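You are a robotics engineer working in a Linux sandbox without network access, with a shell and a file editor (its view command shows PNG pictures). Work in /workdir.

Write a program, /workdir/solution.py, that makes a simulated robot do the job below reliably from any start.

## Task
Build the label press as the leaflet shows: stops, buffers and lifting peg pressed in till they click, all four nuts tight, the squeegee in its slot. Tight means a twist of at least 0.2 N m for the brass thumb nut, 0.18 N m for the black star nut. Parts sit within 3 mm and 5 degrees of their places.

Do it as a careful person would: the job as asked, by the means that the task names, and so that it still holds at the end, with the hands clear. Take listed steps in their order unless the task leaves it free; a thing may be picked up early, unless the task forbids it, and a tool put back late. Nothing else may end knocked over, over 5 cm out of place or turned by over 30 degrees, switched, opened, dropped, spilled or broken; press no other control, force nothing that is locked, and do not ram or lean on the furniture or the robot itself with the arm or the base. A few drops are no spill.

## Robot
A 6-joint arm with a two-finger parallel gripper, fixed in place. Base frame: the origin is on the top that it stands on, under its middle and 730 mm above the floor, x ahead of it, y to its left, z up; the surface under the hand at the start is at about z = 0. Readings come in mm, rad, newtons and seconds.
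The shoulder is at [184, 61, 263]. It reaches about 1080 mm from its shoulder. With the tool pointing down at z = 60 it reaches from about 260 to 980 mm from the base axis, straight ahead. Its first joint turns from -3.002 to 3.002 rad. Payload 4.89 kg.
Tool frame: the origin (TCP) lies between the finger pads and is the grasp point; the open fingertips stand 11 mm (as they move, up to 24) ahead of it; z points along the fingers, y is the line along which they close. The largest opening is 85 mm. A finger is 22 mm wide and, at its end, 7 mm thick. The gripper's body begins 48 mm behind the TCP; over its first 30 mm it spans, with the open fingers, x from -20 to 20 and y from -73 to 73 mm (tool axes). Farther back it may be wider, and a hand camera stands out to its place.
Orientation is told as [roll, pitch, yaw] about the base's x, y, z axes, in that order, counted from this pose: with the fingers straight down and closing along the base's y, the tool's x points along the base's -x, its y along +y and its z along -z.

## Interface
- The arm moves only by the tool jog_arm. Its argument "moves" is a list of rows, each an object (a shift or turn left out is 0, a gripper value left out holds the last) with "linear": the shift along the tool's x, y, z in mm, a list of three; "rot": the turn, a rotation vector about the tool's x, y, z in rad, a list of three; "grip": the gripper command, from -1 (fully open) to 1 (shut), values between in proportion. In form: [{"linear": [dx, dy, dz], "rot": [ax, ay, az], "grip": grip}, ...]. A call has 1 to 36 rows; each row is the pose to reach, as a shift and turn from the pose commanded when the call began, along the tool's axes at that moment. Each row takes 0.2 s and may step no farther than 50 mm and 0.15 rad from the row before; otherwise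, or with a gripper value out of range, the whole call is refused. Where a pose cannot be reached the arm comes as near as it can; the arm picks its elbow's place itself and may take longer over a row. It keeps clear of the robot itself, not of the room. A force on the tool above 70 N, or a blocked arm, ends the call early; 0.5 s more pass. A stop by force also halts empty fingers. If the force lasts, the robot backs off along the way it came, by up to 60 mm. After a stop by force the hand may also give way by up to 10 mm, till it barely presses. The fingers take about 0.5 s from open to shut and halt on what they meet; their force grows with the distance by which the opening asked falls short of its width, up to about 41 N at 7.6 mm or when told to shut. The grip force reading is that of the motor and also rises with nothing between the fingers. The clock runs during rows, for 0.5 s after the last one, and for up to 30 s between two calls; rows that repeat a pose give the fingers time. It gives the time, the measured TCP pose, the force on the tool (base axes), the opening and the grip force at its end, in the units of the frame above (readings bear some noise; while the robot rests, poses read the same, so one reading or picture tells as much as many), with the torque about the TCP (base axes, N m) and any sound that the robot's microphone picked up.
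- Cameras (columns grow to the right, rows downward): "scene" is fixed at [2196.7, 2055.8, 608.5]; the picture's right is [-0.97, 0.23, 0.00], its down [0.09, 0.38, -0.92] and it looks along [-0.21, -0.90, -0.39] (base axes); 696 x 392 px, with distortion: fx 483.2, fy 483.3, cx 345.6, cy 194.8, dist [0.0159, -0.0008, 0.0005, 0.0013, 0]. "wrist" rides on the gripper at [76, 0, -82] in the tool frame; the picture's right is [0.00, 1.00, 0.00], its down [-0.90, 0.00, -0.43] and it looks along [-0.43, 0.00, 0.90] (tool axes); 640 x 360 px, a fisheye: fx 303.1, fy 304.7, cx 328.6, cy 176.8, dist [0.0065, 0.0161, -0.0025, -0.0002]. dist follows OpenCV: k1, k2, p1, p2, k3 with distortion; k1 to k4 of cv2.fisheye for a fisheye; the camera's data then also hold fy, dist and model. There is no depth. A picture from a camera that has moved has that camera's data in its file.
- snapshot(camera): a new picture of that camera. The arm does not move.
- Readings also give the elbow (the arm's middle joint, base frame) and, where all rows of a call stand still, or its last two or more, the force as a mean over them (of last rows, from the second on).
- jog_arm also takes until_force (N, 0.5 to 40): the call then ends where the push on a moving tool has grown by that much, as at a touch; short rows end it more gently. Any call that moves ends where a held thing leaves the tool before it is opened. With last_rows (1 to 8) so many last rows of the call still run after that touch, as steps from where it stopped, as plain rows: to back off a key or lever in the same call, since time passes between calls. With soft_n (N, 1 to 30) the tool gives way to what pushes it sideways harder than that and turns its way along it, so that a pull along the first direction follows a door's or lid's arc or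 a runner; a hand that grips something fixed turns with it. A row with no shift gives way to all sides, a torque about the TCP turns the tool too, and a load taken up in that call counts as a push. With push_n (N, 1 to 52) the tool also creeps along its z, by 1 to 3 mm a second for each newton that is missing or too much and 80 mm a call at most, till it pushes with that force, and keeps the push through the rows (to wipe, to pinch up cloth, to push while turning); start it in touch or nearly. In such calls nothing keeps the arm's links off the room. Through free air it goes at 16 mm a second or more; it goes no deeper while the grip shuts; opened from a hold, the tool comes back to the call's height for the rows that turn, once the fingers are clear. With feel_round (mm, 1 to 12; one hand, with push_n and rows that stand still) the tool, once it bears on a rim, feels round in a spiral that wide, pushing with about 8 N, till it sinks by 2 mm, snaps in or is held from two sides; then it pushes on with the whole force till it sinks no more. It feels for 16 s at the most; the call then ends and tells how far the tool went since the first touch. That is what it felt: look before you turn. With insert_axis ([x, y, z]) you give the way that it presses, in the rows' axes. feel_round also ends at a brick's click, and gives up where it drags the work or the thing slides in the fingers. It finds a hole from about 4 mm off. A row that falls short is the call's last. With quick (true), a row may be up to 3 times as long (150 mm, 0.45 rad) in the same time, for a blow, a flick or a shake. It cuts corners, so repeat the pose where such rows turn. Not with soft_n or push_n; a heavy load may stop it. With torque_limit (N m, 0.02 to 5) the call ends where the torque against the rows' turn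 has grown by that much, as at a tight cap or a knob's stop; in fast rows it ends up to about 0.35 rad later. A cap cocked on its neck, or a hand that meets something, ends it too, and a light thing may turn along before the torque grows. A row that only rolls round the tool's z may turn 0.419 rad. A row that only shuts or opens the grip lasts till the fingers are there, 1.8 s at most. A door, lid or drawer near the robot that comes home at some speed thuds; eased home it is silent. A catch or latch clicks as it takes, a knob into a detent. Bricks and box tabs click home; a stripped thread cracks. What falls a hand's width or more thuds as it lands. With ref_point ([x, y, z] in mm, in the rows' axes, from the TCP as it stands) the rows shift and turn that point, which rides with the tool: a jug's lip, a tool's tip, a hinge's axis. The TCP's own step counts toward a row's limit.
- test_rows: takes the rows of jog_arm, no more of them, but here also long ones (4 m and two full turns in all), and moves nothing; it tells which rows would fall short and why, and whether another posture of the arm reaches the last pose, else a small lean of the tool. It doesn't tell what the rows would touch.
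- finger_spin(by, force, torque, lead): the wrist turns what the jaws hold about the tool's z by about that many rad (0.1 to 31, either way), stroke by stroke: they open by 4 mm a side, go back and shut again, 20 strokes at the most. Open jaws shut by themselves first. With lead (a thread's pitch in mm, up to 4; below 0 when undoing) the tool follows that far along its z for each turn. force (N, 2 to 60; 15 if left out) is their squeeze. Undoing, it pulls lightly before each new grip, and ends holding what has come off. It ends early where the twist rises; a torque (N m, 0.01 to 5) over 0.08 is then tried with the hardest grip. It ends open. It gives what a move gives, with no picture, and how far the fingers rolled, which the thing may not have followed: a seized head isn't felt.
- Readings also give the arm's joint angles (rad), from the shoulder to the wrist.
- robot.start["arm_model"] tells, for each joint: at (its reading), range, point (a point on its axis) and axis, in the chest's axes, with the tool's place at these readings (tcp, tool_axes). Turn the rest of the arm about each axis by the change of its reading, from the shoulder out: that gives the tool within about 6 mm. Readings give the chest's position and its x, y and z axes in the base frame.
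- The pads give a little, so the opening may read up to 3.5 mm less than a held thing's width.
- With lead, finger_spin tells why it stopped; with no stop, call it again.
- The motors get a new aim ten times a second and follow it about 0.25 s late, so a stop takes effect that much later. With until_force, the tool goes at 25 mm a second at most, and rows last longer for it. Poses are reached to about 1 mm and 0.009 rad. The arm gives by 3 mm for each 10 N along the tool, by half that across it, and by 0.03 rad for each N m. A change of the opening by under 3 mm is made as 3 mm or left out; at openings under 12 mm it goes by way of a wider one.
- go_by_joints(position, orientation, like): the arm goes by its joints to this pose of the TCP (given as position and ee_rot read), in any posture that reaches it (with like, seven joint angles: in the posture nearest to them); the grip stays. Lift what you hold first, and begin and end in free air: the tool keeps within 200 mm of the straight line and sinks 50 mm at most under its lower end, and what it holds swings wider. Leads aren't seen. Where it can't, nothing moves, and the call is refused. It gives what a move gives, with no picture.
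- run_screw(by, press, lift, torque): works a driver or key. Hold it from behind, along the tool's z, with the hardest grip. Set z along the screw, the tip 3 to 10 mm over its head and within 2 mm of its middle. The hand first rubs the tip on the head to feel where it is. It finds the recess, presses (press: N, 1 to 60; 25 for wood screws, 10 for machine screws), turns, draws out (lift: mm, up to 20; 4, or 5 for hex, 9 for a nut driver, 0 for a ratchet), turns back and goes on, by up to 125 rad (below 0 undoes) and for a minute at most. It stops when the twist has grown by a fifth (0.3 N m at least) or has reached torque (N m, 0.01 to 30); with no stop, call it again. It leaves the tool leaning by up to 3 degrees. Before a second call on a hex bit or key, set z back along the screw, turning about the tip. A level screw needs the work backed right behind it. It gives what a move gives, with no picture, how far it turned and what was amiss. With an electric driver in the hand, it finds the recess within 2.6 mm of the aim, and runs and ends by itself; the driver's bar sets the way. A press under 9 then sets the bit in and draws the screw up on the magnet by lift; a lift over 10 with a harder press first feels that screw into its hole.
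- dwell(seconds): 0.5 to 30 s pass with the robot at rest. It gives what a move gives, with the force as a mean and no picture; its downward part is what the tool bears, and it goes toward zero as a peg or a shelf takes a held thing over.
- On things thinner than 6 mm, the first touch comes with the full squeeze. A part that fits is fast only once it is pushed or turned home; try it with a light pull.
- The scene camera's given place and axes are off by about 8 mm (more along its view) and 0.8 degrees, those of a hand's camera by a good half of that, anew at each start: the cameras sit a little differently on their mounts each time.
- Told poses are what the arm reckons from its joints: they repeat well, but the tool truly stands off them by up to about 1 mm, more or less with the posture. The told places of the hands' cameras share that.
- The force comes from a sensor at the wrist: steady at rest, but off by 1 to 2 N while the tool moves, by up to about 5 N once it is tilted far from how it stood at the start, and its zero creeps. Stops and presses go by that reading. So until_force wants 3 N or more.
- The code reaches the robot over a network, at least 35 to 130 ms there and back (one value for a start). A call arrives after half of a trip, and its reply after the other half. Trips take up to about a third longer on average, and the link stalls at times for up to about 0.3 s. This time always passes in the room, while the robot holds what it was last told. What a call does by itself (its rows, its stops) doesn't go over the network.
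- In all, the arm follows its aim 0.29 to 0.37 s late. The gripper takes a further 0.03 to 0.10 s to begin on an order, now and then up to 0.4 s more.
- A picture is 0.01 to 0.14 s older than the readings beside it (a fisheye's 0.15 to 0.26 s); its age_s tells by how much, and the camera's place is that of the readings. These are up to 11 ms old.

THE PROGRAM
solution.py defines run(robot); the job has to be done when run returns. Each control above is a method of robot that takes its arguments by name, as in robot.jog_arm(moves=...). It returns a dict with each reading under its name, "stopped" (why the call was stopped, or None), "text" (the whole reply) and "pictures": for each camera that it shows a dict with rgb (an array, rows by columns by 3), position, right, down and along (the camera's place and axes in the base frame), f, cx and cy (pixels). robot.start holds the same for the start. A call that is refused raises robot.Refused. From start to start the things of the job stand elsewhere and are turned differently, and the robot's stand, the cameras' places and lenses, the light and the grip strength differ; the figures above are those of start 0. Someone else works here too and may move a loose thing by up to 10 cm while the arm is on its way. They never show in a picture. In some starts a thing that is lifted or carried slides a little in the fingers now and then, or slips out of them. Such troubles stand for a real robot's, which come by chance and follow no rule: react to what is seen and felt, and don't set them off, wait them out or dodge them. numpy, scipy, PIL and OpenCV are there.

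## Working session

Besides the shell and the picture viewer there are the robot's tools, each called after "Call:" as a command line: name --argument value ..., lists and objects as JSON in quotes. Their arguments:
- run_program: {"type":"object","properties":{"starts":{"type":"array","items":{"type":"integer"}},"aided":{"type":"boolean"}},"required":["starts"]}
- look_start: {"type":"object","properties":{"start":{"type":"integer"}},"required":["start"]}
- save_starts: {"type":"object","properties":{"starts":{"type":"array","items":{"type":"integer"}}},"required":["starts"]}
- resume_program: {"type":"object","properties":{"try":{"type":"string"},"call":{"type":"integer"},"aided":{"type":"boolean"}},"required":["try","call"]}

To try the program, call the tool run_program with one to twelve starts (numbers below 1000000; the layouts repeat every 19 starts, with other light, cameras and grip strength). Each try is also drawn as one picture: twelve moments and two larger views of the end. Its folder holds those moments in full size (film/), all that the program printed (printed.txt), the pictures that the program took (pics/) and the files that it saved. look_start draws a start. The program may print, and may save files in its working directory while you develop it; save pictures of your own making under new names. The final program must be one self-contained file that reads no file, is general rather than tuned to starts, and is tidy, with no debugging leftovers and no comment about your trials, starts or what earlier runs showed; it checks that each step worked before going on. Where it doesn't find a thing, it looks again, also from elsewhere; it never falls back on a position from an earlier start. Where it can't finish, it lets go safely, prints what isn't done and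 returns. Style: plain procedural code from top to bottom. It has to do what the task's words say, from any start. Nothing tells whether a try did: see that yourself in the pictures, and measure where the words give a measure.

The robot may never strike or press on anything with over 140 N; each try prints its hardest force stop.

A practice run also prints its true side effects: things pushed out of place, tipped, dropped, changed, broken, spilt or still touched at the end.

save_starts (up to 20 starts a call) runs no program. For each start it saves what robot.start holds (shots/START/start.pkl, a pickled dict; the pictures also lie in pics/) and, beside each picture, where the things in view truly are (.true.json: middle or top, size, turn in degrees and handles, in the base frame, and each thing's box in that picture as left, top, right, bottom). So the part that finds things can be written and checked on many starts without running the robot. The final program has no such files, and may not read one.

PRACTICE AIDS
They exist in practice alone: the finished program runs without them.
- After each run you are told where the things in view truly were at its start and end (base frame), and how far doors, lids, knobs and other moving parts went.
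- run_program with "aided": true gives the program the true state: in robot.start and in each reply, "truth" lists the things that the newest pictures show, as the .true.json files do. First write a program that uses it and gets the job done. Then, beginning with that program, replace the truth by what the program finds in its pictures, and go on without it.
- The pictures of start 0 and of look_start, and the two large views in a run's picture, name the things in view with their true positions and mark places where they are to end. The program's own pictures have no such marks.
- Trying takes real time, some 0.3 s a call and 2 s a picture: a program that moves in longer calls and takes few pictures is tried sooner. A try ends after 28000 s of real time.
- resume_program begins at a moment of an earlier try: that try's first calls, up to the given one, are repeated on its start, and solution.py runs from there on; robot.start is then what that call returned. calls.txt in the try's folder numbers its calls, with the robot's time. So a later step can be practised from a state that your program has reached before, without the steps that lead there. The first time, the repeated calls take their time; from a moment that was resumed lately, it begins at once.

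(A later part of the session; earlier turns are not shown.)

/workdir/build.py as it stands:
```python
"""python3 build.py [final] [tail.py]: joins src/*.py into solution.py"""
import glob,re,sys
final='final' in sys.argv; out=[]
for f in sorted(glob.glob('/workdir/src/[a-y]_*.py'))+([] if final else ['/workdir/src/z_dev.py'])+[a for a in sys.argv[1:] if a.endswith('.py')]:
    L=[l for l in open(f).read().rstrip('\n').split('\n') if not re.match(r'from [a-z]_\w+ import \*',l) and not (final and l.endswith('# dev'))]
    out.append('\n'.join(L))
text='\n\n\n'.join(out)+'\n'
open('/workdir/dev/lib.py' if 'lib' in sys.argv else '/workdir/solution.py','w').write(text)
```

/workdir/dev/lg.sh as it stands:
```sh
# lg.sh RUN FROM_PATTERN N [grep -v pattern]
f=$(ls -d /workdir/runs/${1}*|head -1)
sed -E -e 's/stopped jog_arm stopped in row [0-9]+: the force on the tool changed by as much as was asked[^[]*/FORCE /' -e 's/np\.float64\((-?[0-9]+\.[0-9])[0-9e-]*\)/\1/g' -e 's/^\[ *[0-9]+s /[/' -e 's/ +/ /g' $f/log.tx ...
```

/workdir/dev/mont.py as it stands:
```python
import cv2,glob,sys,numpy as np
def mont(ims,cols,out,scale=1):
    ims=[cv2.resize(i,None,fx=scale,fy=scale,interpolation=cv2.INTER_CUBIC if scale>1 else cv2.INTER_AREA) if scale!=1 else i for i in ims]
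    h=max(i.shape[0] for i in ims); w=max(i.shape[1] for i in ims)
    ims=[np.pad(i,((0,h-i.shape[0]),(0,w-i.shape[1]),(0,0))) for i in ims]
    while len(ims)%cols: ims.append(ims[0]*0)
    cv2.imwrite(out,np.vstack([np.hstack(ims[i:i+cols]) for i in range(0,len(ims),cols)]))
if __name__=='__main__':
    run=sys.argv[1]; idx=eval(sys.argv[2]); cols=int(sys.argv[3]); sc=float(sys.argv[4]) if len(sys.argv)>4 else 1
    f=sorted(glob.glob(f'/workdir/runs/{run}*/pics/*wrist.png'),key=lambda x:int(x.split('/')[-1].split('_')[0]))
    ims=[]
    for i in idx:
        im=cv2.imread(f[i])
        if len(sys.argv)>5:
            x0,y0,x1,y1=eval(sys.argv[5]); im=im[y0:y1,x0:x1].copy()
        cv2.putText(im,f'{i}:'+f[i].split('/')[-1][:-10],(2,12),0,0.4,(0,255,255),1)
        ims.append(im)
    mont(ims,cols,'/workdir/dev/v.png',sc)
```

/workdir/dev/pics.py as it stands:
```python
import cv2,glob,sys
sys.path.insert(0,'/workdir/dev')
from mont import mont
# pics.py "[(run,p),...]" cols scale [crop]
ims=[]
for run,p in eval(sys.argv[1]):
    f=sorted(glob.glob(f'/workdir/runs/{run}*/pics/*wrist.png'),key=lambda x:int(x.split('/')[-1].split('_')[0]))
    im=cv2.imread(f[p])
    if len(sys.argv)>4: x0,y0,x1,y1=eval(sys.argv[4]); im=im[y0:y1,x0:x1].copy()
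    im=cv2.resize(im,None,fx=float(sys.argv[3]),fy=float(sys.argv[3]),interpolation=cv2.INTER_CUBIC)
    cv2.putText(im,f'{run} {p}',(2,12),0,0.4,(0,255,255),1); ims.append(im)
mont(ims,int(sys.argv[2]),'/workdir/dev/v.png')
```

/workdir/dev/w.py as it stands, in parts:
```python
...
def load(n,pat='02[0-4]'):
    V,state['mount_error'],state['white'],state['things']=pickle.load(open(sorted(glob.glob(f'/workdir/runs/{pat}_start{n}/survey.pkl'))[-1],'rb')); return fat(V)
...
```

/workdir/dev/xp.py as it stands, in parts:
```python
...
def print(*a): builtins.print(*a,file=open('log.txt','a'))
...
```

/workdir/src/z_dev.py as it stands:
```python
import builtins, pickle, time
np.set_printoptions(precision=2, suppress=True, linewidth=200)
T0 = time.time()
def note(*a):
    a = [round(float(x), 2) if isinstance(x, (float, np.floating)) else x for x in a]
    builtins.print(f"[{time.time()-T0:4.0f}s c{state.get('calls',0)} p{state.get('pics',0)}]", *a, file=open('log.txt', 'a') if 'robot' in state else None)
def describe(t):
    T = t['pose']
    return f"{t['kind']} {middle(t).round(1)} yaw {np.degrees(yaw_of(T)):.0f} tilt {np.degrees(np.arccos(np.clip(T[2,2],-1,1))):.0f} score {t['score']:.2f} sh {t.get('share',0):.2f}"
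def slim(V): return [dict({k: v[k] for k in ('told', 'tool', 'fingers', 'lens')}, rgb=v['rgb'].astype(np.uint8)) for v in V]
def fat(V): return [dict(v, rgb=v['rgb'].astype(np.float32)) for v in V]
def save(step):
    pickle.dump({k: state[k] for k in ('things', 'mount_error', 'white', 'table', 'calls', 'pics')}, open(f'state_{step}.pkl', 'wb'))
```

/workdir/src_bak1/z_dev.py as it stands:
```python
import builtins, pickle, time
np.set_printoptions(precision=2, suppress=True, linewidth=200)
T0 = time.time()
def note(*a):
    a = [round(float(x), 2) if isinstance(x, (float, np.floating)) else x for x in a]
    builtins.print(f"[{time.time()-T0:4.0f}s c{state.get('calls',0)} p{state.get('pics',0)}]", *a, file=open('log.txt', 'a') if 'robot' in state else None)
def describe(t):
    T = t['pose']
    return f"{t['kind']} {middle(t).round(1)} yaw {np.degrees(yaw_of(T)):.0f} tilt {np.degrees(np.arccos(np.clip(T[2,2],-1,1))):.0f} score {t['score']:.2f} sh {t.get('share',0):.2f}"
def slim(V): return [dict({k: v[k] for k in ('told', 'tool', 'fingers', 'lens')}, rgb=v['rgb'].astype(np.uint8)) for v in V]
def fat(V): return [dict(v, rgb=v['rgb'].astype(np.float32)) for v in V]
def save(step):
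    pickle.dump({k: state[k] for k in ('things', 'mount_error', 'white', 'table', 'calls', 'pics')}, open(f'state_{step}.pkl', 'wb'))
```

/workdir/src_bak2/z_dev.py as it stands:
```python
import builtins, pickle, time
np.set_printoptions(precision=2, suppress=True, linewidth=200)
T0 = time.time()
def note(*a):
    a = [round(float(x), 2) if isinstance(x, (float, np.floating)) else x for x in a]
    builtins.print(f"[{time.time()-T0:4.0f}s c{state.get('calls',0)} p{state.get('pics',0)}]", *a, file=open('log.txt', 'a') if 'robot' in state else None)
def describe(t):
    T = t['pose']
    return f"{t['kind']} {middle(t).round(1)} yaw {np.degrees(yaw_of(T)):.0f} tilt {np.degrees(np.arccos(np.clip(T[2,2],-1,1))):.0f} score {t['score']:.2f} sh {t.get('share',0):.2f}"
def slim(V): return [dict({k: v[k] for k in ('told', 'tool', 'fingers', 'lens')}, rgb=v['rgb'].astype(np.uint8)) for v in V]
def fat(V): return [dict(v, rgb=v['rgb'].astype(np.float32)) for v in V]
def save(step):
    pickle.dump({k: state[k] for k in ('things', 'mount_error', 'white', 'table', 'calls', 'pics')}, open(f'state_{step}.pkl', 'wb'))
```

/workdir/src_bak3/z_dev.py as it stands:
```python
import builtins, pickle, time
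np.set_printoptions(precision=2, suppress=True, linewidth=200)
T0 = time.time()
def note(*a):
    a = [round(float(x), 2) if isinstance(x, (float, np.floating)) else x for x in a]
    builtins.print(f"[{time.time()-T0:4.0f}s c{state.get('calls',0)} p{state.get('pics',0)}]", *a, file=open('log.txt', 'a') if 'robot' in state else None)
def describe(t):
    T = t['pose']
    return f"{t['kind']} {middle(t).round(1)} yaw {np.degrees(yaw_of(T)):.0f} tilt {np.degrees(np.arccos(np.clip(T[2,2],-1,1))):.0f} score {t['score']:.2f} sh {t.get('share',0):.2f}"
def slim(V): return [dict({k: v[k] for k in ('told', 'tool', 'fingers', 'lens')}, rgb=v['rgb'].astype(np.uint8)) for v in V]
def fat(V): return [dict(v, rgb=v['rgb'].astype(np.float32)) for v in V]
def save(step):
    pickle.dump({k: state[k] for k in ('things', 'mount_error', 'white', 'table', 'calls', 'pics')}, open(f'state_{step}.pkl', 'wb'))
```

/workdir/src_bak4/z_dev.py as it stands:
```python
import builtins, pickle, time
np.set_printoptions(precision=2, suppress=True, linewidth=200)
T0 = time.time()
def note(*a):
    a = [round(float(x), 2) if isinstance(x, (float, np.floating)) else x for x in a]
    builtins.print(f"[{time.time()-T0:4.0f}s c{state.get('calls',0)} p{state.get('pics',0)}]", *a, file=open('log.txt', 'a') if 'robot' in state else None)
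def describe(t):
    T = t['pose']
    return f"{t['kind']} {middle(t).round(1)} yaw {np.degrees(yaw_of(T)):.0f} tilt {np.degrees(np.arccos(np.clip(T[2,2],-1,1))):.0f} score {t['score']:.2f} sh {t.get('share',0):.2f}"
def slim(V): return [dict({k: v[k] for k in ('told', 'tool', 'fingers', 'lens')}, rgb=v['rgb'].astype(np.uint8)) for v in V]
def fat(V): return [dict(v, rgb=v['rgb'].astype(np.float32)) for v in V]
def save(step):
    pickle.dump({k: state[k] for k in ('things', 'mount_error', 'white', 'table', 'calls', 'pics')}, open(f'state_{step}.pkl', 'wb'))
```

Call:
run_program --starts '[114,101,102,103,104,105]'

```text
start 114: the program ran to its end; ended at 1712 s after 605 calls; force stops 0; side effects: none; picture: runs/050_start114/film.png
truly, at the start (base frame, mm): press base middle [441.0, -339.0, 26.0], turned 90.0 degrees; blue shim middle [416.0, -129.0, 20.0], turned 90.0 degrees; white bearing block middle [319.0, -79.0, 16.0], turned 77.0 degrees; keeper plate middle [416.0, -9.0, 21.0], turned 90.0 degrees; blue shim middle [416.0, -69.0, 20.0], turned 90.0 degrees; white bearing block middle [329.0, 16.0, 16.0], turned -180.0 degrees; keeper plate middle [416.0, 51.0, 21.0], turned 90.0 degrees; hinge bar middle [522.0, -627.0, 31.0], turned 93.0 degrees; label screen middle [316.0, -693.0, 18.0], turned 129.0 degrees; orange clamp strip middle [631.0, -597.0, 4.0], turned 95.0 degrees; small squeegee middle [354.0, -532.0, 38.0], turned 93.0 degrees; red lay stop middle [333.0, 71.0, 16.0], turned 12.0 degrees; red lay stop middle [456.0, -167.0, 16.0], turned 20.0 degrees; red lay stop middle [530.0, -59.0, 16.0], turned -65.0 degrees; black buffer middle [561.0, -17.0, 23.0], turned 90.0 degrees; black buffer middle [536.0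, -122.0, 18.0], turned 165.0 degrees
truly, at the end (base frame, mm): press base middle [441.0, -337.0, 26.0], turned 89.0 degrees; white bearing block middle [348.0, -235.0, 26.0], turned 89.0 degrees; keeper plate middle [348.0, -234.0, 38.0], turned 89.0 degrees; white bearing block middle [345.0, -437.0, 26.0], turned 89.0 degrees; keeper plate middle [345.0, -436.0, 38.0], turned 89.0 degrees; hinge bar middle [364.0, -336.0, 41.0], turned 89.0 degrees; label screen middle [461.0, -336.0, 36.0], turned 90.0 degrees; orange clamp strip middle [377.0, -336.0, 49.0], turned 90.0 degrees; small squeegee middle [507.0, -230.0, 43.0], turned 89.0 degrees; brass thumb nut middle [326.0, -234.0, 50.0], turned 14.0 degrees; black star nut middle [377.0, -381.0, 61.0], turned 30.0 degrees; black star nut middle [378.0, -291.0, 61.0], turned 68.0 degrees; yellow lifting peg middle [545.0, -337.0, 52.0], turned -18.0 degrees; press leaflet middle [115.0, -489.0, 133.0], turned 77.0 degrees; screen board middle [439.0, -632.0, 12.0], turned 93.0 degrees; fittings board middle [441.0, -39.0, 11.0], turned 90.0 degrees
truly, parts that move: white proof box left lid wing turns from 90 (shut) to 0 (open) degrees: 0 at the start, 0 to 0 on the way, 0 at the end; white proof box left back ear turns from 90 (shut) to 0 (open) degrees: 0 at the start, 0 to 0 on the way, 0 at the end
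The press is built.

start 101: the program ran to its end; ended at 1534 s after 508 calls; force stops 0; side effects: none; picture: runs/050_start101/film.png
truly, at the start (base frame, mm): press base middle [392.0, -439.0, 26.0], turned 90.0 degrees; blue shim middle [352.0, -240.0, 20.0], turned 87.0 degrees; white bearing block middle [266.0, -239.0, 16.0], turned -18.0 degrees; keeper plate middle [359.0, -120.0, 21.0], turned 87.0 degrees; blue shim middle [356.0, -180.0, 20.0], turned 87.0 degrees; white bearing block middle [267.0, -27.0, 16.0], turned -87.0 degrees; keeper plate middle [363.0, -61.0, 21.0], turned 87.0 degrees; hinge bar middle [475.0, -743.0, 31.0], turned 95.0 degrees; label screen middle [290.0, -842.0, 18.0], turned -142.0 degrees; orange clamp strip middle [542.0, -691.0, 20.0], turned 104.0 degrees; small squeegee middle [303.0, -654.0, 38.0], turned 95.0 degrees; red lay stop middle [496.0, -269.0, 22.0], turned 87.0 degrees; red lay stop middle [498.0, -225.0, 22.0], turned 87.0 degrees; red lay stop middle [501.0, -181.0, 22.0], turned 87.0 degrees; black buffer middle [503.0, -137.0, 23.0], turned 87.0 degrees; black buffer middle [481.0, -87.0, 18.0], turned -141.0 degrees
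truly, at the end (base frame, mm): press base middle [392.0, -438.0, 26.0], turned 89.0 degrees; blue shim middle [295.0, -538.0, 16.0], turned 89.0 degrees; white bearing block middle [295.0, -537.0, 26.0], turned 89.0 degrees; keeper plate middle [298.0, -335.0, 38.0], turned 90.0 degrees; blue shim middle [297.0, -336.0, 16.0], turned 90.0 degrees; white bearing block middle [298.0, -336.0, 26.0], turned -90.0 degrees; keeper plate middle [296.0, -538.0, 38.0], turned 89.0 degrees; hinge bar middle [314.0, -436.0, 41.0], turned 89.0 degrees; label screen middle [412.0, -437.0, 36.0], turned 89.0 degrees; orange clamp strip middle [328.0, -436.0, 49.0], turned 89.0 degrees; small squeegee middle [458.0, -331.0, 43.0], turned 90.0 degrees; brass thumb nut middle [274.0, -537.0, 49.0], turned -158.0 degrees; brass thumb nut middle [276.0, -335.0, 49.0], turned 98.0 degrees; black star nut middle [327.0, -481.0, 61.0], turned 92.0 degrees; black star nut middle [328.0, -391.0, 61.0], turned -107.0 degrees; yellow lifting peg middle [496.0, -439.0, 52.0], turned 58.0 degrees
truly, parts that move: white proof box left lid wing turns from 90 (shut) to 0 (open) degrees: 0 at the start, 0 to 0 on the way, 0 at the end; white proof box left back ear turns from 90 (shut) to 0 (open) degrees: 0 at the start, 0 to 0 on the way, 0 at the end; white proof box left side turns from 90 (shut) to 0 (open) degrees: 0 at the start, 0 to 0 on the way, 0 at the end
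The press is built.

start 102: the program ran to its end; ended at 1597 s after 540 calls; force stops 0; side effects: none; picture: runs/050_start102/film.png
truly, at the start (base frame, mm): press base middle [442.0, -439.0, 26.0], turned 90.0 degrees; blue shim middle [390.0, -228.0, 19.0], turned 84.0 degrees; white bearing block middle [323.0, -230.0, 16.0], turned 159.0 degrees; keeper plate middle [402.0, -109.0, 21.0], turned 84.0 degrees; blue shim middle [396.0, -168.0, 19.0], turned 84.0 degrees; white bearing block middle [318.0, -75.0, 16.0], turned 174.0 degrees; keeper plate middle [408.0, -49.0, 21.0], turned 84.0 degrees; hinge bar middle [520.0, -739.0, 31.0], turned 87.0 degrees; label screen middle [331.0, -852.0, 18.0], turned -108.0 degrees; orange clamp strip middle [594.0, -798.0, 21.0], turned 105.0 degrees; small squeegee middle [363.0, -626.0, 38.0], turned 87.0 degrees; red lay stop middle [487.0, -17.0, 16.0], turned -93.0 degrees; brass thumb nut middle [325.0, -11.0, 17.0], turned 109.0 degrees; black star nut middle [485.0, -117.0, 17.0], turned 84.0 degrees; black star nut middle [336.0, -154.0, 17.0], turned 170.0 degrees; press leaflet middle [125.0, -407.0, 133.0], turned 86.0 degrees
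truly, at the end (base frame, mm): press base middle [442.0, -438.0, 26.0], turned 89.0 degrees; blue shim middle [346.0, -538.0, 16.0], turned 90.0 degrees; white bearing block middle [348.0, -336.0, 26.0], turned -91.0 degrees; keeper plate middle [348.0, -336.0, 37.0], turned 89.0 degrees; blue shim middle [348.0, -336.0, 16.0], turned 89.0 degrees; white bearing block middle [346.0, -538.0, 26.0], turned -91.0 degrees; keeper plate middle [345.0, -537.0, 37.0], turned 90.0 degrees; hinge bar middle [365.0, -436.0, 41.0], turned 90.0 degrees; label screen middle [462.0, -437.0, 36.0], turned 90.0 degrees; orange clamp strip middle [378.0, -436.0, 49.0], turned 90.0 degrees; small squeegee middle [508.0, -332.0, 43.0], turned 89.0 degrees; brass thumb nut middle [326.0, -335.0, 49.0], turned -105.0 degrees; brass thumb nut middle [324.0, -537.0, 49.0], turned 15.0 degrees; black star nut middle [379.0, -392.0, 61.0], turned 37.0 degrees; black star nut middle [378.0, -481.0, 61.0], turned -17.0 degrees; yellow lifting peg middle [546.0, -438.0, 52.0], turned -95.0 degrees
truly, parts that move: white proof box left lid wing turns from 90 (shut) to 0 (open) degrees: 0 at the start, 0 to 0 on the way, 0 at the end; white proof box left side turns from 90 (shut) to 0 (open) degrees: 0 at the start, 0 to 0 on the way, 0 at the end; white proof box left front ear turns from 90 (shut) to 0 (open) degrees: -0 at the start, -0 to -0 on the way, -0 at the end
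The press is built.

start 103: the program ran to its end; ended at 1643 s after 594 calls; force stops 0; side effects: none; picture: runs/050_start103/film.png
truly, at the start (base frame, mm): press base middle [392.0, -439.0, 26.0], turned 90.0 degrees; blue shim middle [362.0, -220.0, 20.0], turned 90.0 degrees; white bearing block middle [289.0, -229.0, 16.0], turned -160.0 degrees; keeper plate middle [362.0, -100.0, 21.0], turned 90.0 degrees; blue shim middle [362.0, -160.0, 20.0], turned 90.0 degrees; white bearing block middle [275.0, -75.0, 16.0], turned 180.0 degrees; keeper plate middle [363.0, -40.0, 21.0], turned 90.0 degrees; hinge bar middle [494.0, -757.0, 31.0], turned 100.0 degrees; label screen middle [293.0, -865.0, 18.0], turned -150.0 degrees; orange clamp strip middle [556.0, -775.0, 21.0], turned 94.0 degrees; small squeegee middle [388.0, -661.0, 38.0], turned 59.0 degrees; red lay stop middle [479.0, -153.0, 16.0], turned 67.0 degrees; red lay stop middle [429.0, -190.0, 16.0], turned 115.0 degrees; red lay stop middle [463.0, -65.0, 16.0], turned 108.0 degrees; black buffer middle [467.0, -209.0, 18.0], turned 120.0 degrees; black buffer middle [507.0, -65.0, 23.0], turned 90.0 degrees
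truly, at the end (base frame, mm): press base middle [392.0, -437.0, 26.0], turned 89.0 degrees; blue shim middle [295.0, -537.0, 17.0], turned 89.0 degrees; white bearing block middle [298.0, -335.0, 26.0], turned -91.0 degrees; keeper plate middle [298.0, -335.0, 38.0], turned 89.0 degrees; white bearing block middle [296.0, -538.0, 26.0], turned 89.0 degrees; keeper plate middle [295.0, -537.0, 38.0], turned 90.0 degrees; hinge bar middle [314.0, -437.0, 41.0], turned 89.0 degrees; label screen middle [411.0, -437.0, 36.0], turned 90.0 degrees; orange clamp strip middle [328.0, -436.0, 49.0], turned 89.0 degrees; small squeegee middle [457.0, -331.0, 43.0], turned 90.0 degrees; brass thumb nut middle [276.0, -335.0, 50.0], turned -163.0 degrees; black star nut middle [327.0, -482.0, 61.0], turned 9.0 degrees; black star nut middle [328.0, -392.0, 61.0], turned -120.0 degrees; yellow lifting peg middle [495.0, -437.0, 52.0], turned 49.0 degrees; press leaflet middle [113.0, -370.0, 138.0], turned 74.0 degrees; fittings board middle [387.0, -130.0, 11.0], turned 90.0 degrees
truly, parts that move: white proof box left lid wing turns from 90 (shut) to 0 (open) degrees: 0 at the start, 0 to 0 on the way, 0 at the end; white proof box left side turns from 90 (shut) to 0 (open) degrees: 0 at the start, 0 to 0 on the way, 0 at the end; white proof box front wall turns from 90 (shut) to 0 (open) degrees: -0 at the start, -0 to -0 on the way, -0 at the end; white proof box inner wall turns from 90 (shut) to 0 (open) degrees: -0 at the start, -0 to -0 on the way, -0 at the end; white proof box lid flap turns from 90 (shut) to 0 (open) degrees: 0 at the start, 0 to 0 on the way, 0 at the end; white proof box lid turns from 90 (shut) to 0 (open) degrees: 0 at the start, 0 to 0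 on the way, 0 at the end; white proof box back wall turns from 90 (shut) to 0 (open) degrees: -0 at the start, -0 to -0 on the way, -0 at the end; white proof box left front ear turns from 90 (shut) to 0 (open) degrees: -0 at the start, -0 to -0 on the way, -0 at the end
The press is built.

start 104: the program ran to its end; ended at 1605 s after 565 calls; force stops 0; side effects: none; picture: runs/050_start104/film.png
truly, at the start (base frame, mm): press base middle [392.0, -439.0, 26.0], turned 90.0 degrees; blue shim middle [366.0, -231.0, 20.0], turned 94.0 degrees; white bearing block middle [277.0, -203.0, 16.0], turned -176.0 degrees; keeper plate middle [357.0, -111.0, 21.0], turned 94.0 degrees; blue shim middle [362.0, -171.0, 20.0], turned 94.0 degrees; white bearing block middle [253.0, -125.0, 16.0], turned 99.0 degrees; keeper plate middle [352.0, -52.0, 21.0], turned 94.0 degrees; hinge bar middle [465.0, -784.0, 31.0], turned 81.0 degrees; label screen middle [265.0, -852.0, 18.0], turned -155.0 degrees; orange clamp strip middle [555.0, -743.0, 21.0], turned 98.0 degrees; small squeegee middle [320.0, -656.0, 38.0], turned 81.0 degrees; red lay stop middle [277.0, -269.0, 16.0], turned -134.0 degrees; red lay stop middle [465.0, -109.0, 16.0], turned -165.0 degrees; black buffer middle [410.0, -6.0, 18.0], turned 151.0 degrees; brass thumb nut middle [449.0, -225.0, 17.0], turned 94.0 degrees; brass thumb nut middle [444.0, -165.0, 17.0], turned 94.0 degrees
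truly, at the end (base frame, mm): press base middle [392.0, -437.0, 26.0], turned 89.0 degrees; white bearing block middle [295.0, -537.0, 26.0], turned 89.0 degrees; keeper plate middle [298.0, -335.0, 38.0], turned 89.0 degrees; white bearing block middle [298.0, -335.0, 26.0], turned 89.0 degrees; keeper plate middle [296.0, -537.0, 38.0], turned 90.0 degrees; hinge bar middle [314.0, -436.0, 41.0], turned 89.0 degrees; label screen middle [411.0, -437.0, 36.0], turned 90.0 degrees; orange clamp strip middle [327.0, -436.0, 49.0], turned 90.0 degrees; small squeegee middle [458.0, -331.0, 43.0], turned 89.0 degrees; brass thumb nut middle [276.0, -335.0, 50.0], turned -88.0 degrees; black star nut middle [327.0, -481.0, 61.0], turned 124.0 degrees; black star nut middle [328.0, -391.0, 61.0], turned -13.0 degrees; yellow lifting peg middle [494.0, -438.0, 52.0], turned 62.0 degrees; press leaflet middle [126.0, -362.0, 133.0], turned 86.0 degrees; fittings board middle [385.0, -140.0, 11.0], turned 94.0 degrees; screen board middle [383.0, -772.0, 12.0], turned 81.0 degrees
truly, parts that move: white proof box left lid wing turns from 90 (shut) to 0 (open) degrees: 0 at the start, 0 to 0 on the way, 0 at the end; white proof box lid flap turns from 90 (shut) to 0 (open) degrees: 0 at the start, 0 to 0 on the way, 0 at the end; white proof box left side turns from 90 (shut) to 0 (open) degrees: 0 at the start, 0 to 0 on the way, 0 at the end; white proof box lid turns from 90 (shut) to 0 (open) degrees: 0 at the start, 0 to 0 on the way, 0 at the end
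stop: the fingers did not get down beside the stop
The press is built.

start 105: the program ran to its end; ended at 1698 s after 605 calls; force stops 0; side effects: none; picture: runs/050_start105/film.png
truly, at the start (base frame, mm): press base middle [442.0, -439.0, 26.0], turned 90.0 degrees; blue shim middle [405.0, -215.0, 20.0], turned 91.0 degrees; white bearing block middle [325.0, -253.0, 16.0], turned -160.0 degrees; keeper plate middle [403.0, -95.0, 21.0], turned 91.0 degrees; blue shim middle [404.0, -155.0, 20.0], turned 91.0 degrees; white bearing block middle [313.0, -42.0, 16.0], turned 13.0 degrees; keeper plate middle [402.0, -35.0, 21.0], turned 91.0 degrees; hinge bar middle [428.0, -700.0, 31.0], turned -8.0 degrees; label screen middle [366.0, -865.0, 18.0], turned -78.0 degrees; orange clamp strip middle [591.0, -707.0, 19.0], turned 96.0 degrees; small squeegee middle [362.0, -634.0, 38.0], turned 90.0 degrees; red lay stop middle [349.0, -187.0, 16.0], turned 161.0 degrees; black buffer middle [520.0, -104.0, 18.0], turned 75.0 degrees; black buffer middle [548.0, -57.0, 23.0], turned 91.0 degrees; brass thumb nut middle [487.0, -154.0, 17.0], turned 91.0 degrees; black star nut middle [471.0, -111.0, 17.0], turned -74.0 degrees
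truly, at the end (base frame, mm): press base middle [440.0, -435.0, 26.0], turned 89.0 degrees; blue shim middle [344.0, -536.0, 16.0], turned 89.0 degrees; white bearing block middle [346.0, -333.0, 26.0], turned -90.0 degrees; keeper plate middle [346.0, -333.0, 38.0], turned 89.0 degrees; blue shim middle [347.0, -333.0, 16.0], turned 89.0 degrees; white bearing block middle [344.0, -535.0, 26.0], turned 90.0 degrees; keeper plate middle [345.0, -535.0, 38.0], turned 89.0 degrees; hinge bar middle [363.0, -434.0, 41.0], turned 90.0 degrees; label screen middle [460.0, -434.0, 36.0], turned 89.0 degrees; orange clamp strip middle [377.0, -433.0, 49.0], turned 90.0 degrees; small squeegee middle [506.0, -328.0, 43.0], turned 89.0 degrees; brass thumb nut middle [322.0, -535.0, 50.0], turned 60.0 degrees; brass thumb nut middle [324.0, -333.0, 50.0], turned -100.0 degrees; black star nut middle [377.0, -389.0, 61.0], turned -118.0 degrees; black star nut middle [376.0, -479.0, 61.0], turned -30.0 degrees; yellow lifting peg middle [544.0, -435.0, 52.0], turned 58.0 degrees
truly, parts that move: white proof box left lid wing turns from 90 (shut) to 0 (open) degrees: 0 at the start, 0 to 0 on the way, 0 at the end; white proof box left side turns from 90 (shut) to 0 (open) degrees: 0 at the start, 0 to 0 on the way, 0 at the end; white proof box back wall turns from 90 (shut) to 0 (open) degrees: -0 at the start, -0 to -0 on the way, -0 at the end; white proof box lid turns from 90 (shut) to 0 (open) degrees: 0 at the start, 0 to 0 on the way, 0 at the end; white proof box left front ear turns from 90 (shut) to 0 (open) degrees: -0 at the start, -0 to -0 on the way, -0 at the end; white proof box lid flap turns from 90 (shut) to 0 (open) degrees: 0 at the start, 0 to 0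 on the way, 0 at the end
stop: the stop is not where it was
stop: the stop slipped out of the fingers
strip: the fingers did not get the strip
The press is built.
```

```bash
cd /workdir; grep -h -o '"press leaflet[^}]*' shots/103/pics/*.true.json shots/8/pics/*.true.json | cut -c1-160; python3 - <<'E'
import json,glob
for n in (103,122,141):
  for f in glob.glob(f'/workdir/shots/{n}/pics/*.true.json'):
    d=json.load(open(f)); d=d if isinstance(d,list) else d.get('things',d)
    for t in d:
        if 'leaflet' in str(t): print(n,str(t)[:150])
E
grep -B9 -A7 "slipped out\|did not get the strip" runs/050_start105/log.txt | sed 's/stopped jog_arm stopped in row [0-9]*: the force on the tool changed[^[]*/FORCE /; s/np.float64//g' | cut -c1-180
```

```text
141 {'name': 'press leaflet', 'centre': [113.0, -370.0, 138.0], 'size': [420.0, 193.0, 265.0], 'yaw': 74.0, 'tilt': 2, 'foot_top_z': [0.0, 275.0], 'box': 
141 {'name': 'press leaflet', 'centre': [113.0, -370.0, 138.0], 'size': [420.0, 193.0, 265.0], 'yaw': 74.0, 'tilt': 2, 'foot_top_z': [0.0, 275.0], 'box': 
[ 629s c208 p50]    measure stop [ 0.45  0.31 -0.01] [-0.1  -0.01 28.75] 0.52 0.54 0.93
[ 632s c210 p50]    pick short -0.54 [-1.2, -1.6, 2.5]
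[ 634s c211 p50]    gap 13.6 13.7 [-1.2, -1.8, 2.6]
[ 644s c215 p51]    refit base 3 [ 0.23 -0.02  0.28] [-0.98  0.05  4.69] 0.87
[ 644s c215 p51]    measure stop [0.46 0.09 0.03] [-0.34 -0.05 -0.  ] 0.63 0.75 0.71
[ 649s c217 p51]    FORCE [475.4, -511.8, 40.2] [2.8, 1.4, 1.3]
[ 649s c217 p51]    fit_in 0 (0, 0) left 7.02 depth 4.57 [2.8, 1.4, 1.3] [-0.21, 0.19, 0.34]
[ 673s c218 p51]    stopped jog_arm stopped in row 2: it sank and bears again, or is held from two sides; the commanded pose is now the measured one [473.5, -517.8, 37.0] [2.6, 2.0
[ 673s c218 p51]    felt [-1.27 -6.27  3.82] [2.6, 2.0, 1.5]
[ 673s c218 p51]   MISHAP the stop slipped out of the fingers
[ 683s c225 p53]    refit base 3 [-1.97  2.72  0.28] [ 0.04  0.05 -0.88] 0.79
[ 690s c229 p55]    measure stop [-0.63  0.02 -0.01] [-0.19 -3.19  0.01] 0.06 0.2 0.08
[ 691s c229 p55]    search stop [ 470.44 -498.26] 51.85 ['stop [ 470.6 -489.4   20.5] yaw -0 tilt 0 score 0.80 sh 0.86']
[ 691s c229 p55] STEP 3 ('buffer', 'base', (104, -60, 14.0))
[ 694s c229 p55]   plan buffer [547.6 -56.7  28.3] yaw -0 tilt 1 score 0.88 sh 0.99 ('goal', (18.0), (-0.0))
[ 702s c233 p56]    measure buffer [ 0.17  0.37 -0.04] [-2.47  0.18  0.57] 0.92 1.0 0.84
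[ 705s c235 p56]    pick short -0.12 [-0.6, 0.1, 1.1]
--
[2161s c480 p96]    fit_in 0 (0, 0) left 1.12 depth -0.7 [1.2, -0.4, -0.4] [-0.04, 0.08, -0.03]
[2165s c483 p97]    refit base 14 [ 0.38 -0.21  0.28] [ 0.59 -0.23 -2.93] 0.74
[2165s c483 p97]    refit hinge bar 1 [-0.03  0.06  0.  ] [0.   0.   3.68] 0.76
[2165s c483 p97]    measure screen [-0.66 -0.02  0.07] [4.07 2.18 2.34] 0.81 0.99 0.67
[2165s c483 p97] STEP 15 ('strip', 'hinge bar', (31, 0, 26))
[2166s c483 p97]   plan strip [ 591.  -706.8   19.1] yaw 6 tilt 5 score 0.81 sh 0.93 ('goal', (20.0), (0.024156928062438965))
[2172s c487 p98]    measure strip [ 0.22  0.21 -0.01] [ 2.21  2.39 -0.56] 0.79 1.0 0.63
[2176s c489 p98]    pick short -0.55 [1.4, -0.4, 1.0]
[2177s c490 p98]    gap 0.0 20.0 [1.6, -0.2, 1.0]
[2177s c490 p98]   MISHAP the fingers did not get the strip
[2185s c496 p100]    refit base 14 [ 0.33  0.09 -0.06] [ 0.12 -0.78  3.06] 0.78
[2185s c496 p100]    refit screen 2 [-0.8  -0.08  0.  ] [-0.   -0.01 -1.84] 0.84
[2193s c500 p102]    measure strip [ 1.19 -0.48  0.22] [-9.39  2.71 28.13] 0.0 0.06 0.0
[2193s c500 p102]    search strip [ 591.25 -706.63] 120.66 ['strip [ 499.7 -693.1   13. ] yaw 8 tilt 0 score 0.73 sh 0.83']
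[2193s c500 p102]   plan strip [ 499.7 -693.1   13. ] yaw 8 tilt 0 score 0.73 sh 0.83 ('goal', (20.0), (-0.0))
[2199s c504 p103]    measure strip [ 0.65 -0.18  0.05] [ 2.94  1.41 -2.69] 0.77 1.0 0.59
[2202s c506 p103]    pick short 0.29 [1.6, 0.1, 1.9]
```

```bash
cd /workdir; bash dev/lg.sh 050_start105 "STEP 2 " 14 "xxxx" | cut -c1-170; ls runs/050_start105 | tr '\n' ' '; sed -n '216,226p' runs/050_start105/calls.txt | cut -c1-260; grep -h "felt \[" runs/04[0-9]*/log.txt runs/05*/log.txt | cut -c1-100
```

```text
[c188 p47] STEP 2 ('stop', 'base', (30, -53, 14.0))
[c188 p47] plan stop [ 520. -158.7 15.9] yaw -88 tilt 90 score 0.53 sh 0.62 (array([ 488. , -624. , 15.85]), 19.7, -0.0)
[c193 p48] measure stop [-1.44 0.2 -0.01] [-2.06 -0.1 3.69] 0.89 0.93 0.91
[c195 p48] pick short -0.72 [-0.3, -0.3, 1.3]
[c196 p48] gap 20.0 19.7 [-0.1, -0.1, 1.3]
[c203 p49] measure stop [ 1.68 -1.04 -0. ] [-1.44 -0.05 15.23] 0.73 0.75 0.96
[c203 p49] plan stop [ 489.4 -619.5 15.8] yaw 3 tilt 90 score 0.53 sh 0.62 ('goal', 13.7, 4.3)
[c208 p50] measure stop [ 0.45 0.31 -0.01] [-0.1 -0.01 28.75] 0.52 0.54 0.93
[c210 p50] pick short -0.54 [-1.2, -1.6, 2.5]
[c211 p50] gap 13.6 13.7 [-1.2, -1.8, 2.6]
[c215 p51] refit base 3 [ 0.23 -0.02 0.28] [-0.98 0.05 4.69] 0.87
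[c215 p51] measure stop [0.46 0.09 0.03] [-0.34 -0.05 -0. ] 0.63 0.75 0.71
[c217 p51] FORCE [475.4, -511.8, 40.2] [2.8, 1.4, 1.3]
[c217 p51] fit_in 0 (0, 0) left 7.02 depth 4.57 [2.8, 1.4, 1.3] [-0.21, 0.19, 0.34]
calls.txt film film.png log.txt pics printed.txt solution.py state_0.pkl state_1.pkl state_10.pkl state_11.pkl state_12.pkl state_13.pkl state_14.pkl state_15.pkl state_16.pkl state_17.pkl state_18.pkl state_19.pkl state_2.pkl state_3.pkl state_4.pkl state_5.pkl state_6.pkl state_7.pkl state_8.pkl state_9.pkl 216 409.6 s jog_arm
217 411.2 s jog_arm
218 424.7 s jog_arm
219 426.0 s jog_arm
220 427.7 s jog_arm
221 428.6 s jog_arm
222 432.4 s jog_arm
223 432.4 s snapshot
224 434.3 s jog_arm
225 434.4 s snapshot
226 438.3 s jog_arm
[2582s c533 p103]    felt [-0.17  3.37  3.37] [-0.9, -0.2, 0.8]
[ 809s c266 p70]    felt [-0.48  0.57  1.18] [0.5, -0.6, 2.3]
[2767s c642 p155]    felt [0.77 0.87 5.61] [-0.6, -0.6, 2.1]
[2700s c573 p113]    felt [0.48 1.55 3.71] [-0.9, -0.3, 1.5]
[2587s c487 p94]    felt [-0.18 -2.76  4.84] [1.5, -0.7, -0.1]
[2672s c624 p120]    felt [-3.75  3.19  6.12] [-7.7, -3.6, 9.3]
[ 333s c67 p28]    felt [ 1.83 -0.96 -1.88] [0.2, 0.6, 1.6]
[1322s c562 p173]    felt [2.12 4.71 0.43] [-0.5, -1.1, -0.2]
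[4255s c1477 p415]    felt [-0.38  1.89  6.52] [0.5, -1.0, 2.3]
[2651s c499 p97]    felt [-1.34  2.11  7.08] [-0.5, -0.7, 1.8]
[2682s c501 p98]    felt [ 1.6  -2.12  7.32] [0.1, 5.1, 7.5]
[ 469s c67 p28]    felt [-0.42 -0.13  1.09] [0.3, 0.8, 2.1]
[ 671s c185 p40]    felt [-0.84  0.38  2.86] [0.0, -0.4, 1.4]
[ 734s c234 p50]    felt [0.38 0.88 2.23] [-15.3, -4.1, 9.6]
[2933s c529 p106]    felt [0.44 0.96 4.95] [-0.9, -0.2, 0.3]
[ 636s c188 p40]    felt [-0.77  0.39  1.65] [0.3, -0.5, 2.4]
[2795s c477 p96]    felt [-0.49 -1.05  2.61] [1.4, -1.6, 3.4]
[2746s c551 p104]    felt [ 0.28 -0.91  5.13] [2.1, -2.0, 0.7]
[3122s c652 p127]    felt [1.07 0.13 3.98] [-4.9, 1.0, 0.7]
[2842s c520 p102]    felt [-1.01 -0.88  3.15] [-0.1, 2.7, 5.0]
[3089s c614 p132]    felt [ 0.18 -1.38  7.69] [1.1, 0.7, 2.5]
[3212s c647 p125]    felt [-0.55 -2.09  4.97] [-0.6, -1.3, 2.9]
[3137s c529 p102]    felt [-0.63 -1.44  3.35] [-4.0, 5.1, 7.7]
[3306s c582 p118]    felt [-2.11 -0.28  4.51] [0.6, 1.1, 0.2]
[3144s c565 p113]    felt [0.91 1.69 4.4 ] [-0.6, -1.3, -0.1]
[3249s c567 p115]    felt [-0.78 -1.94  3.73] [0.5, 2.2, 0.6]
[2632s c526 p104]    felt [0.47 1.66 6.93] [6.0, 8.7, 8.3]
[ 596s c229 p54]    felt [ 0.74 -1.38  0.07] [-1.6, 1.3, 1.9]
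[ 559s c209 p48]    felt [ 0.42 -1.33 -0.71] [-0.9, -0.2, 0.9]
[2711s c623 p123]    felt [1.01 1.02 4.65] [-0.8, 1.2, 0.5]
[2586s c542 p102]    felt [0.1  0.74 4.15] [-1.3, 0.7, 1.3]
[3204s c483 p94]    felt [-1.2  -1.75  5.54] [0.9, -0.4, 0.6]
[3116s c514 p99]    felt [ 0.95 -1.1   5.3 ] [1.7, -0.7, 0.9]
[3110s c555 p105]    felt [-0.42  1.18  2.36] [-1.1, -0.5, 0.3]
[3126s c529 p109]    felt [-2.14 -0.99  4.91] [1.3, -0.2, 0.7]
[ 673s c218 p51]    felt [-1.27 -6.27  3.82] [2.6, 2.0, 1.5]
[3214s c575 p117]    felt [0.8  1.   4.82] [0.1, -1.0, 0.5]
[ 734s c212 p50]    felt [ 0.48 -0.25  2.27] [-6.8, 0.5, 9.8]
[3336s c570 p110]    felt [0.65 2.13 3.87] [1.6, 0.3, 4.5]
```

```bash
cd /workdir; python3 dev/pics.py "[('050_start105',51),('050_start105',54),('050_start105',55),('050_start105',57)]" 2 0.8
```

```text
(no output)
```

View /workdir/dev/v.png

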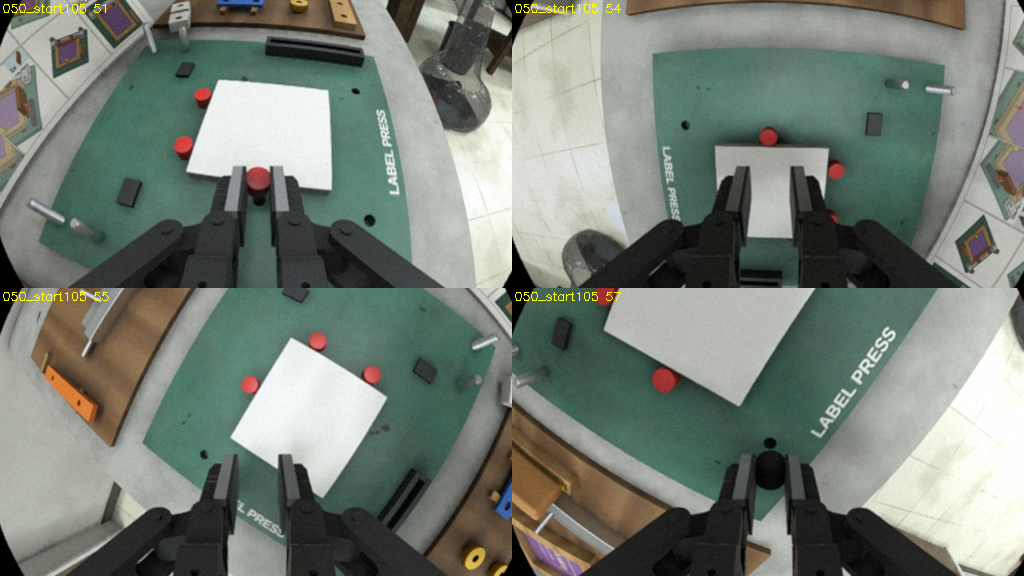

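```bash
cd /workdir; cp solution.py dev/sol_dev_050.py; cat > solution.py <<'E'
def run(robot):
    print(robot.start['text'][:900])
    r = robot.jog_arm(moves=[{'grip': 0.3}] * 2)
    r = robot.jog_arm(moves=[{'linear': [0, 0, -30]}, {'linear': [0, 0, -60]}] + [{'linear': [0, 0, -90]}] * 3)
    r = robot.snapshot(camera='wrist')
    for t in r['truth']:
        if 'stop' in t['name']:
            print({k: v for k, v in t.items() if k != 'box'})
E
grep -h "stopped jog_arm" runs/04*/log.txt runs/05*/log.txt | sed 's/.*in row [0-9]*: //; s/; the commanded.*//' | sed 's/[0-9.]\+/N/g' | sort | uniq -c | sort -rn | cut -c1-170
```

```text
    683 the force on the tool changed by as much as was asked
     31 it sank and bears again, or is held from two sides
      9 the held thing left the tool
      4 the force on the tool passed its limit at N N (the readings are from after the stop)
      4 the arm was blocked (forearm on something outside)
```

Call:
resume_program --try "050_start105" --call 218 --aided true

```text
start 105: the program ran to its end; ended at 427 s after 3 calls; force stops 0; side effects: none; picture: runs/051_start105/film.png
truly, at the start (base frame, mm): press base middle [442.0, -439.0, 26.0], turned 90.0 degrees; blue shim middle [405.0, -215.0, 20.0], turned 91.0 degrees; white bearing block middle [325.0, -253.0, 16.0], turned -160.0 degrees; keeper plate middle [403.0, -95.0, 21.0], turned 91.0 degrees; blue shim middle [404.0, -155.0, 20.0], turned 91.0 degrees; white bearing block middle [313.0, -42.0, 16.0], turned 13.0 degrees; keeper plate middle [402.0, -35.0, 21.0], turned 91.0 degrees; hinge bar middle [428.0, -700.0, 31.0], turned -8.0 degrees; label screen middle [366.0, -865.0, 18.0], turned -78.0 degrees; orange clamp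 strip middle [591.0, -707.0, 19.0], turned 96.0 degrees; small squeegee middle [362.0, -634.0, 38.0], turned 90.0 degrees; red lay stop middle [349.0, -187.0, 16.0], turned 161.0 degrees; black buffer middle [520.0, -104.0, 18.0], turned 75.0 degrees; black buffer middle [548.0, -57.0, 23.0], turned 91.0 degrees; brass thumb nut middle [487.0, -154.0, 17.0], turned 91.0 degrees; black star nut middle [471.0, -111.0, 17.0], turned -74.0 degrees
truly, at the end (base frame, mm): press base middle [441.0, -437.0, 26.0], turned 90.0 degrees; blue shim middle [405.0, -215.0, 20.0], turned 91.0 degrees; white bearing block middle [325.0, -253.0, 16.0], turned -160.0 degrees; keeper plate middle [403.0, -95.0, 21.0], turned 91.0 degrees; blue shim middle [404.0, -155.0, 20.0], turned 91.0 degrees; white bearing block middle [313.0, -42.0, 16.0], turned 13.0 degrees; keeper plate middle [402.0, -35.0, 21.0], turned 91.0 degrees; hinge bar middle [428.0, -700.0, 31.0], turned -9.0 degrees; label screen middle [366.0, -865.0, 18.0], turned -78.0 degrees; orange clamp strip middle [591.0, -707.0, 19.0], turned 96.0 degrees; small squeegee middle [362.0, -634.0, 38.0], turned 90.0 degrees; red lay stop middle [413.0, -412.0, 15.0], turned -20.0 degrees; red lay stop middle [413.0, -462.0, 15.0], turned 4.0 degrees; red lay stop middle [471.0, -490.0, 15.0], turned -80.0 degrees; black buffer middle [519.0, -103.0, 18.0], turned 157.0 degrees; black buffer middle [548.0, -57.0, 23.0], turned 91.0 degrees
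time: 424.7
position: [473.4, -517.7, 36.9]
ee_rot: [-0.005, 1.049, -1.4]
contact_force: [2.6, 2.0, 1.5]
mean force: [2.34, 2.05, 8.27]
moment: [-0.28, 0.19, 0.38]
finger_gap: 0.0
grip_force: 31.8
joint angles: [-1.173, 1.356, 0.0, 0.499, 0.817, 1.379, 0.115]
elbow: [228.1, -380.2, 354.3]
joints allow a turn about the tool's z of: [2.793, -3.142]
the tool went since the first touch: [-2.0, -5.5, 1.6]
chest position: [0.1, -0.2, 263.1]
chest axes: [[1.0, 0.0, 0.0], [0.0, 1.0, 0.0], [0.0, 0.0, 1.0]]
heard: snap
stopped in row 2: it sank and bears again, or is held from two sides; the commanded pose is now the measured one
{'name': 'red lay stop', 'centre': [413.0, -412.0, 15.0], 'size': [14.0, 14.0, 20.0], 'yaw': -20.0, 'tilt': 0, 'foot_top_z': [5.0, 25.0]}
{'name': 'red lay stop', 'centre': [413.0, -462.0, 15.0], 'size': [14.0, 14.0, 20.0], 'yaw': 4.0, 'tilt': 0, 'foot_top_z': [5.0, 25.0]}
{'name': 'red lay stop', 'centre': [471.0, -490.0, 15.0], 'size': [14.0, 14.0, 20.0], 'yaw': -80.0, 'tilt': 0, 'foot_top_z': [5.0, 25.0]}
```

```bash
cd /workdir; python3 build.py; cmp solution.py dev/sol_dev_050.py && echo same; grep "arm was blocked\|passed its limit" runs/04*/log.txt runs/05*/log.txt | sed 's/; the commanded[^[]*/ /' | cut -c6-190
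```

```text
same
040_start84/log.txt:[ 608s c212 p47]    stopped jog_arm stopped in row 2: the force on the tool passed its limit at 70 N (the readings are from after the stop) [424.0, -498.0, 49.6] [-0
040_start85/log.txt:[ 771s c249 p68]    stopped jog_arm stopped in row 3: the force on the tool passed its limit at 70 N (the readings are from after the stop) [426.0, -497.0, 49.8] [0.
041_start92/log.txt:[ 404s c59 p27]    stopped jog_arm stopped in row 8: the arm was blocked (forearm on something outside) [518.7, -175.0, 40.8] [-0.1, -0.1, -0.8]
041_start92/log.txt:[ 470s c87 p38]    stopped jog_arm stopped in row 9: the arm was blocked (forearm on something outside) [516.7, -175.9, 39.5] [0.3, -0.3, -1.1]
041_start92/log.txt:[ 719s c223 p63]    stopped jog_arm stopped in row 7: the arm was blocked (forearm on something outside) [515.2, -178.2, 53.7] [0.4, -0.6, -1.2]
041_start92/log.txt:[ 786s c251 p74]    stopped jog_arm stopped in row 8: the arm was blocked (forearm on something outside) [515.2, -178.9, 53.3] [-0.1, -0.3, -1.5]
042_start98/log.txt:[ 483s c118 p32]    stopped jog_arm stopped in row 5: the force on the tool passed its limit at 70 N (the readings are from after the stop) [486.2, -468.4, 49.4] [-0
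042_start98/log.txt:[ 548s c160 p37]    stopped jog_arm stopped in row 3: the force on the tool passed its limit at 70 N (the readings are from after the stop) [563.7, -399.1, 49.4] [0.
```

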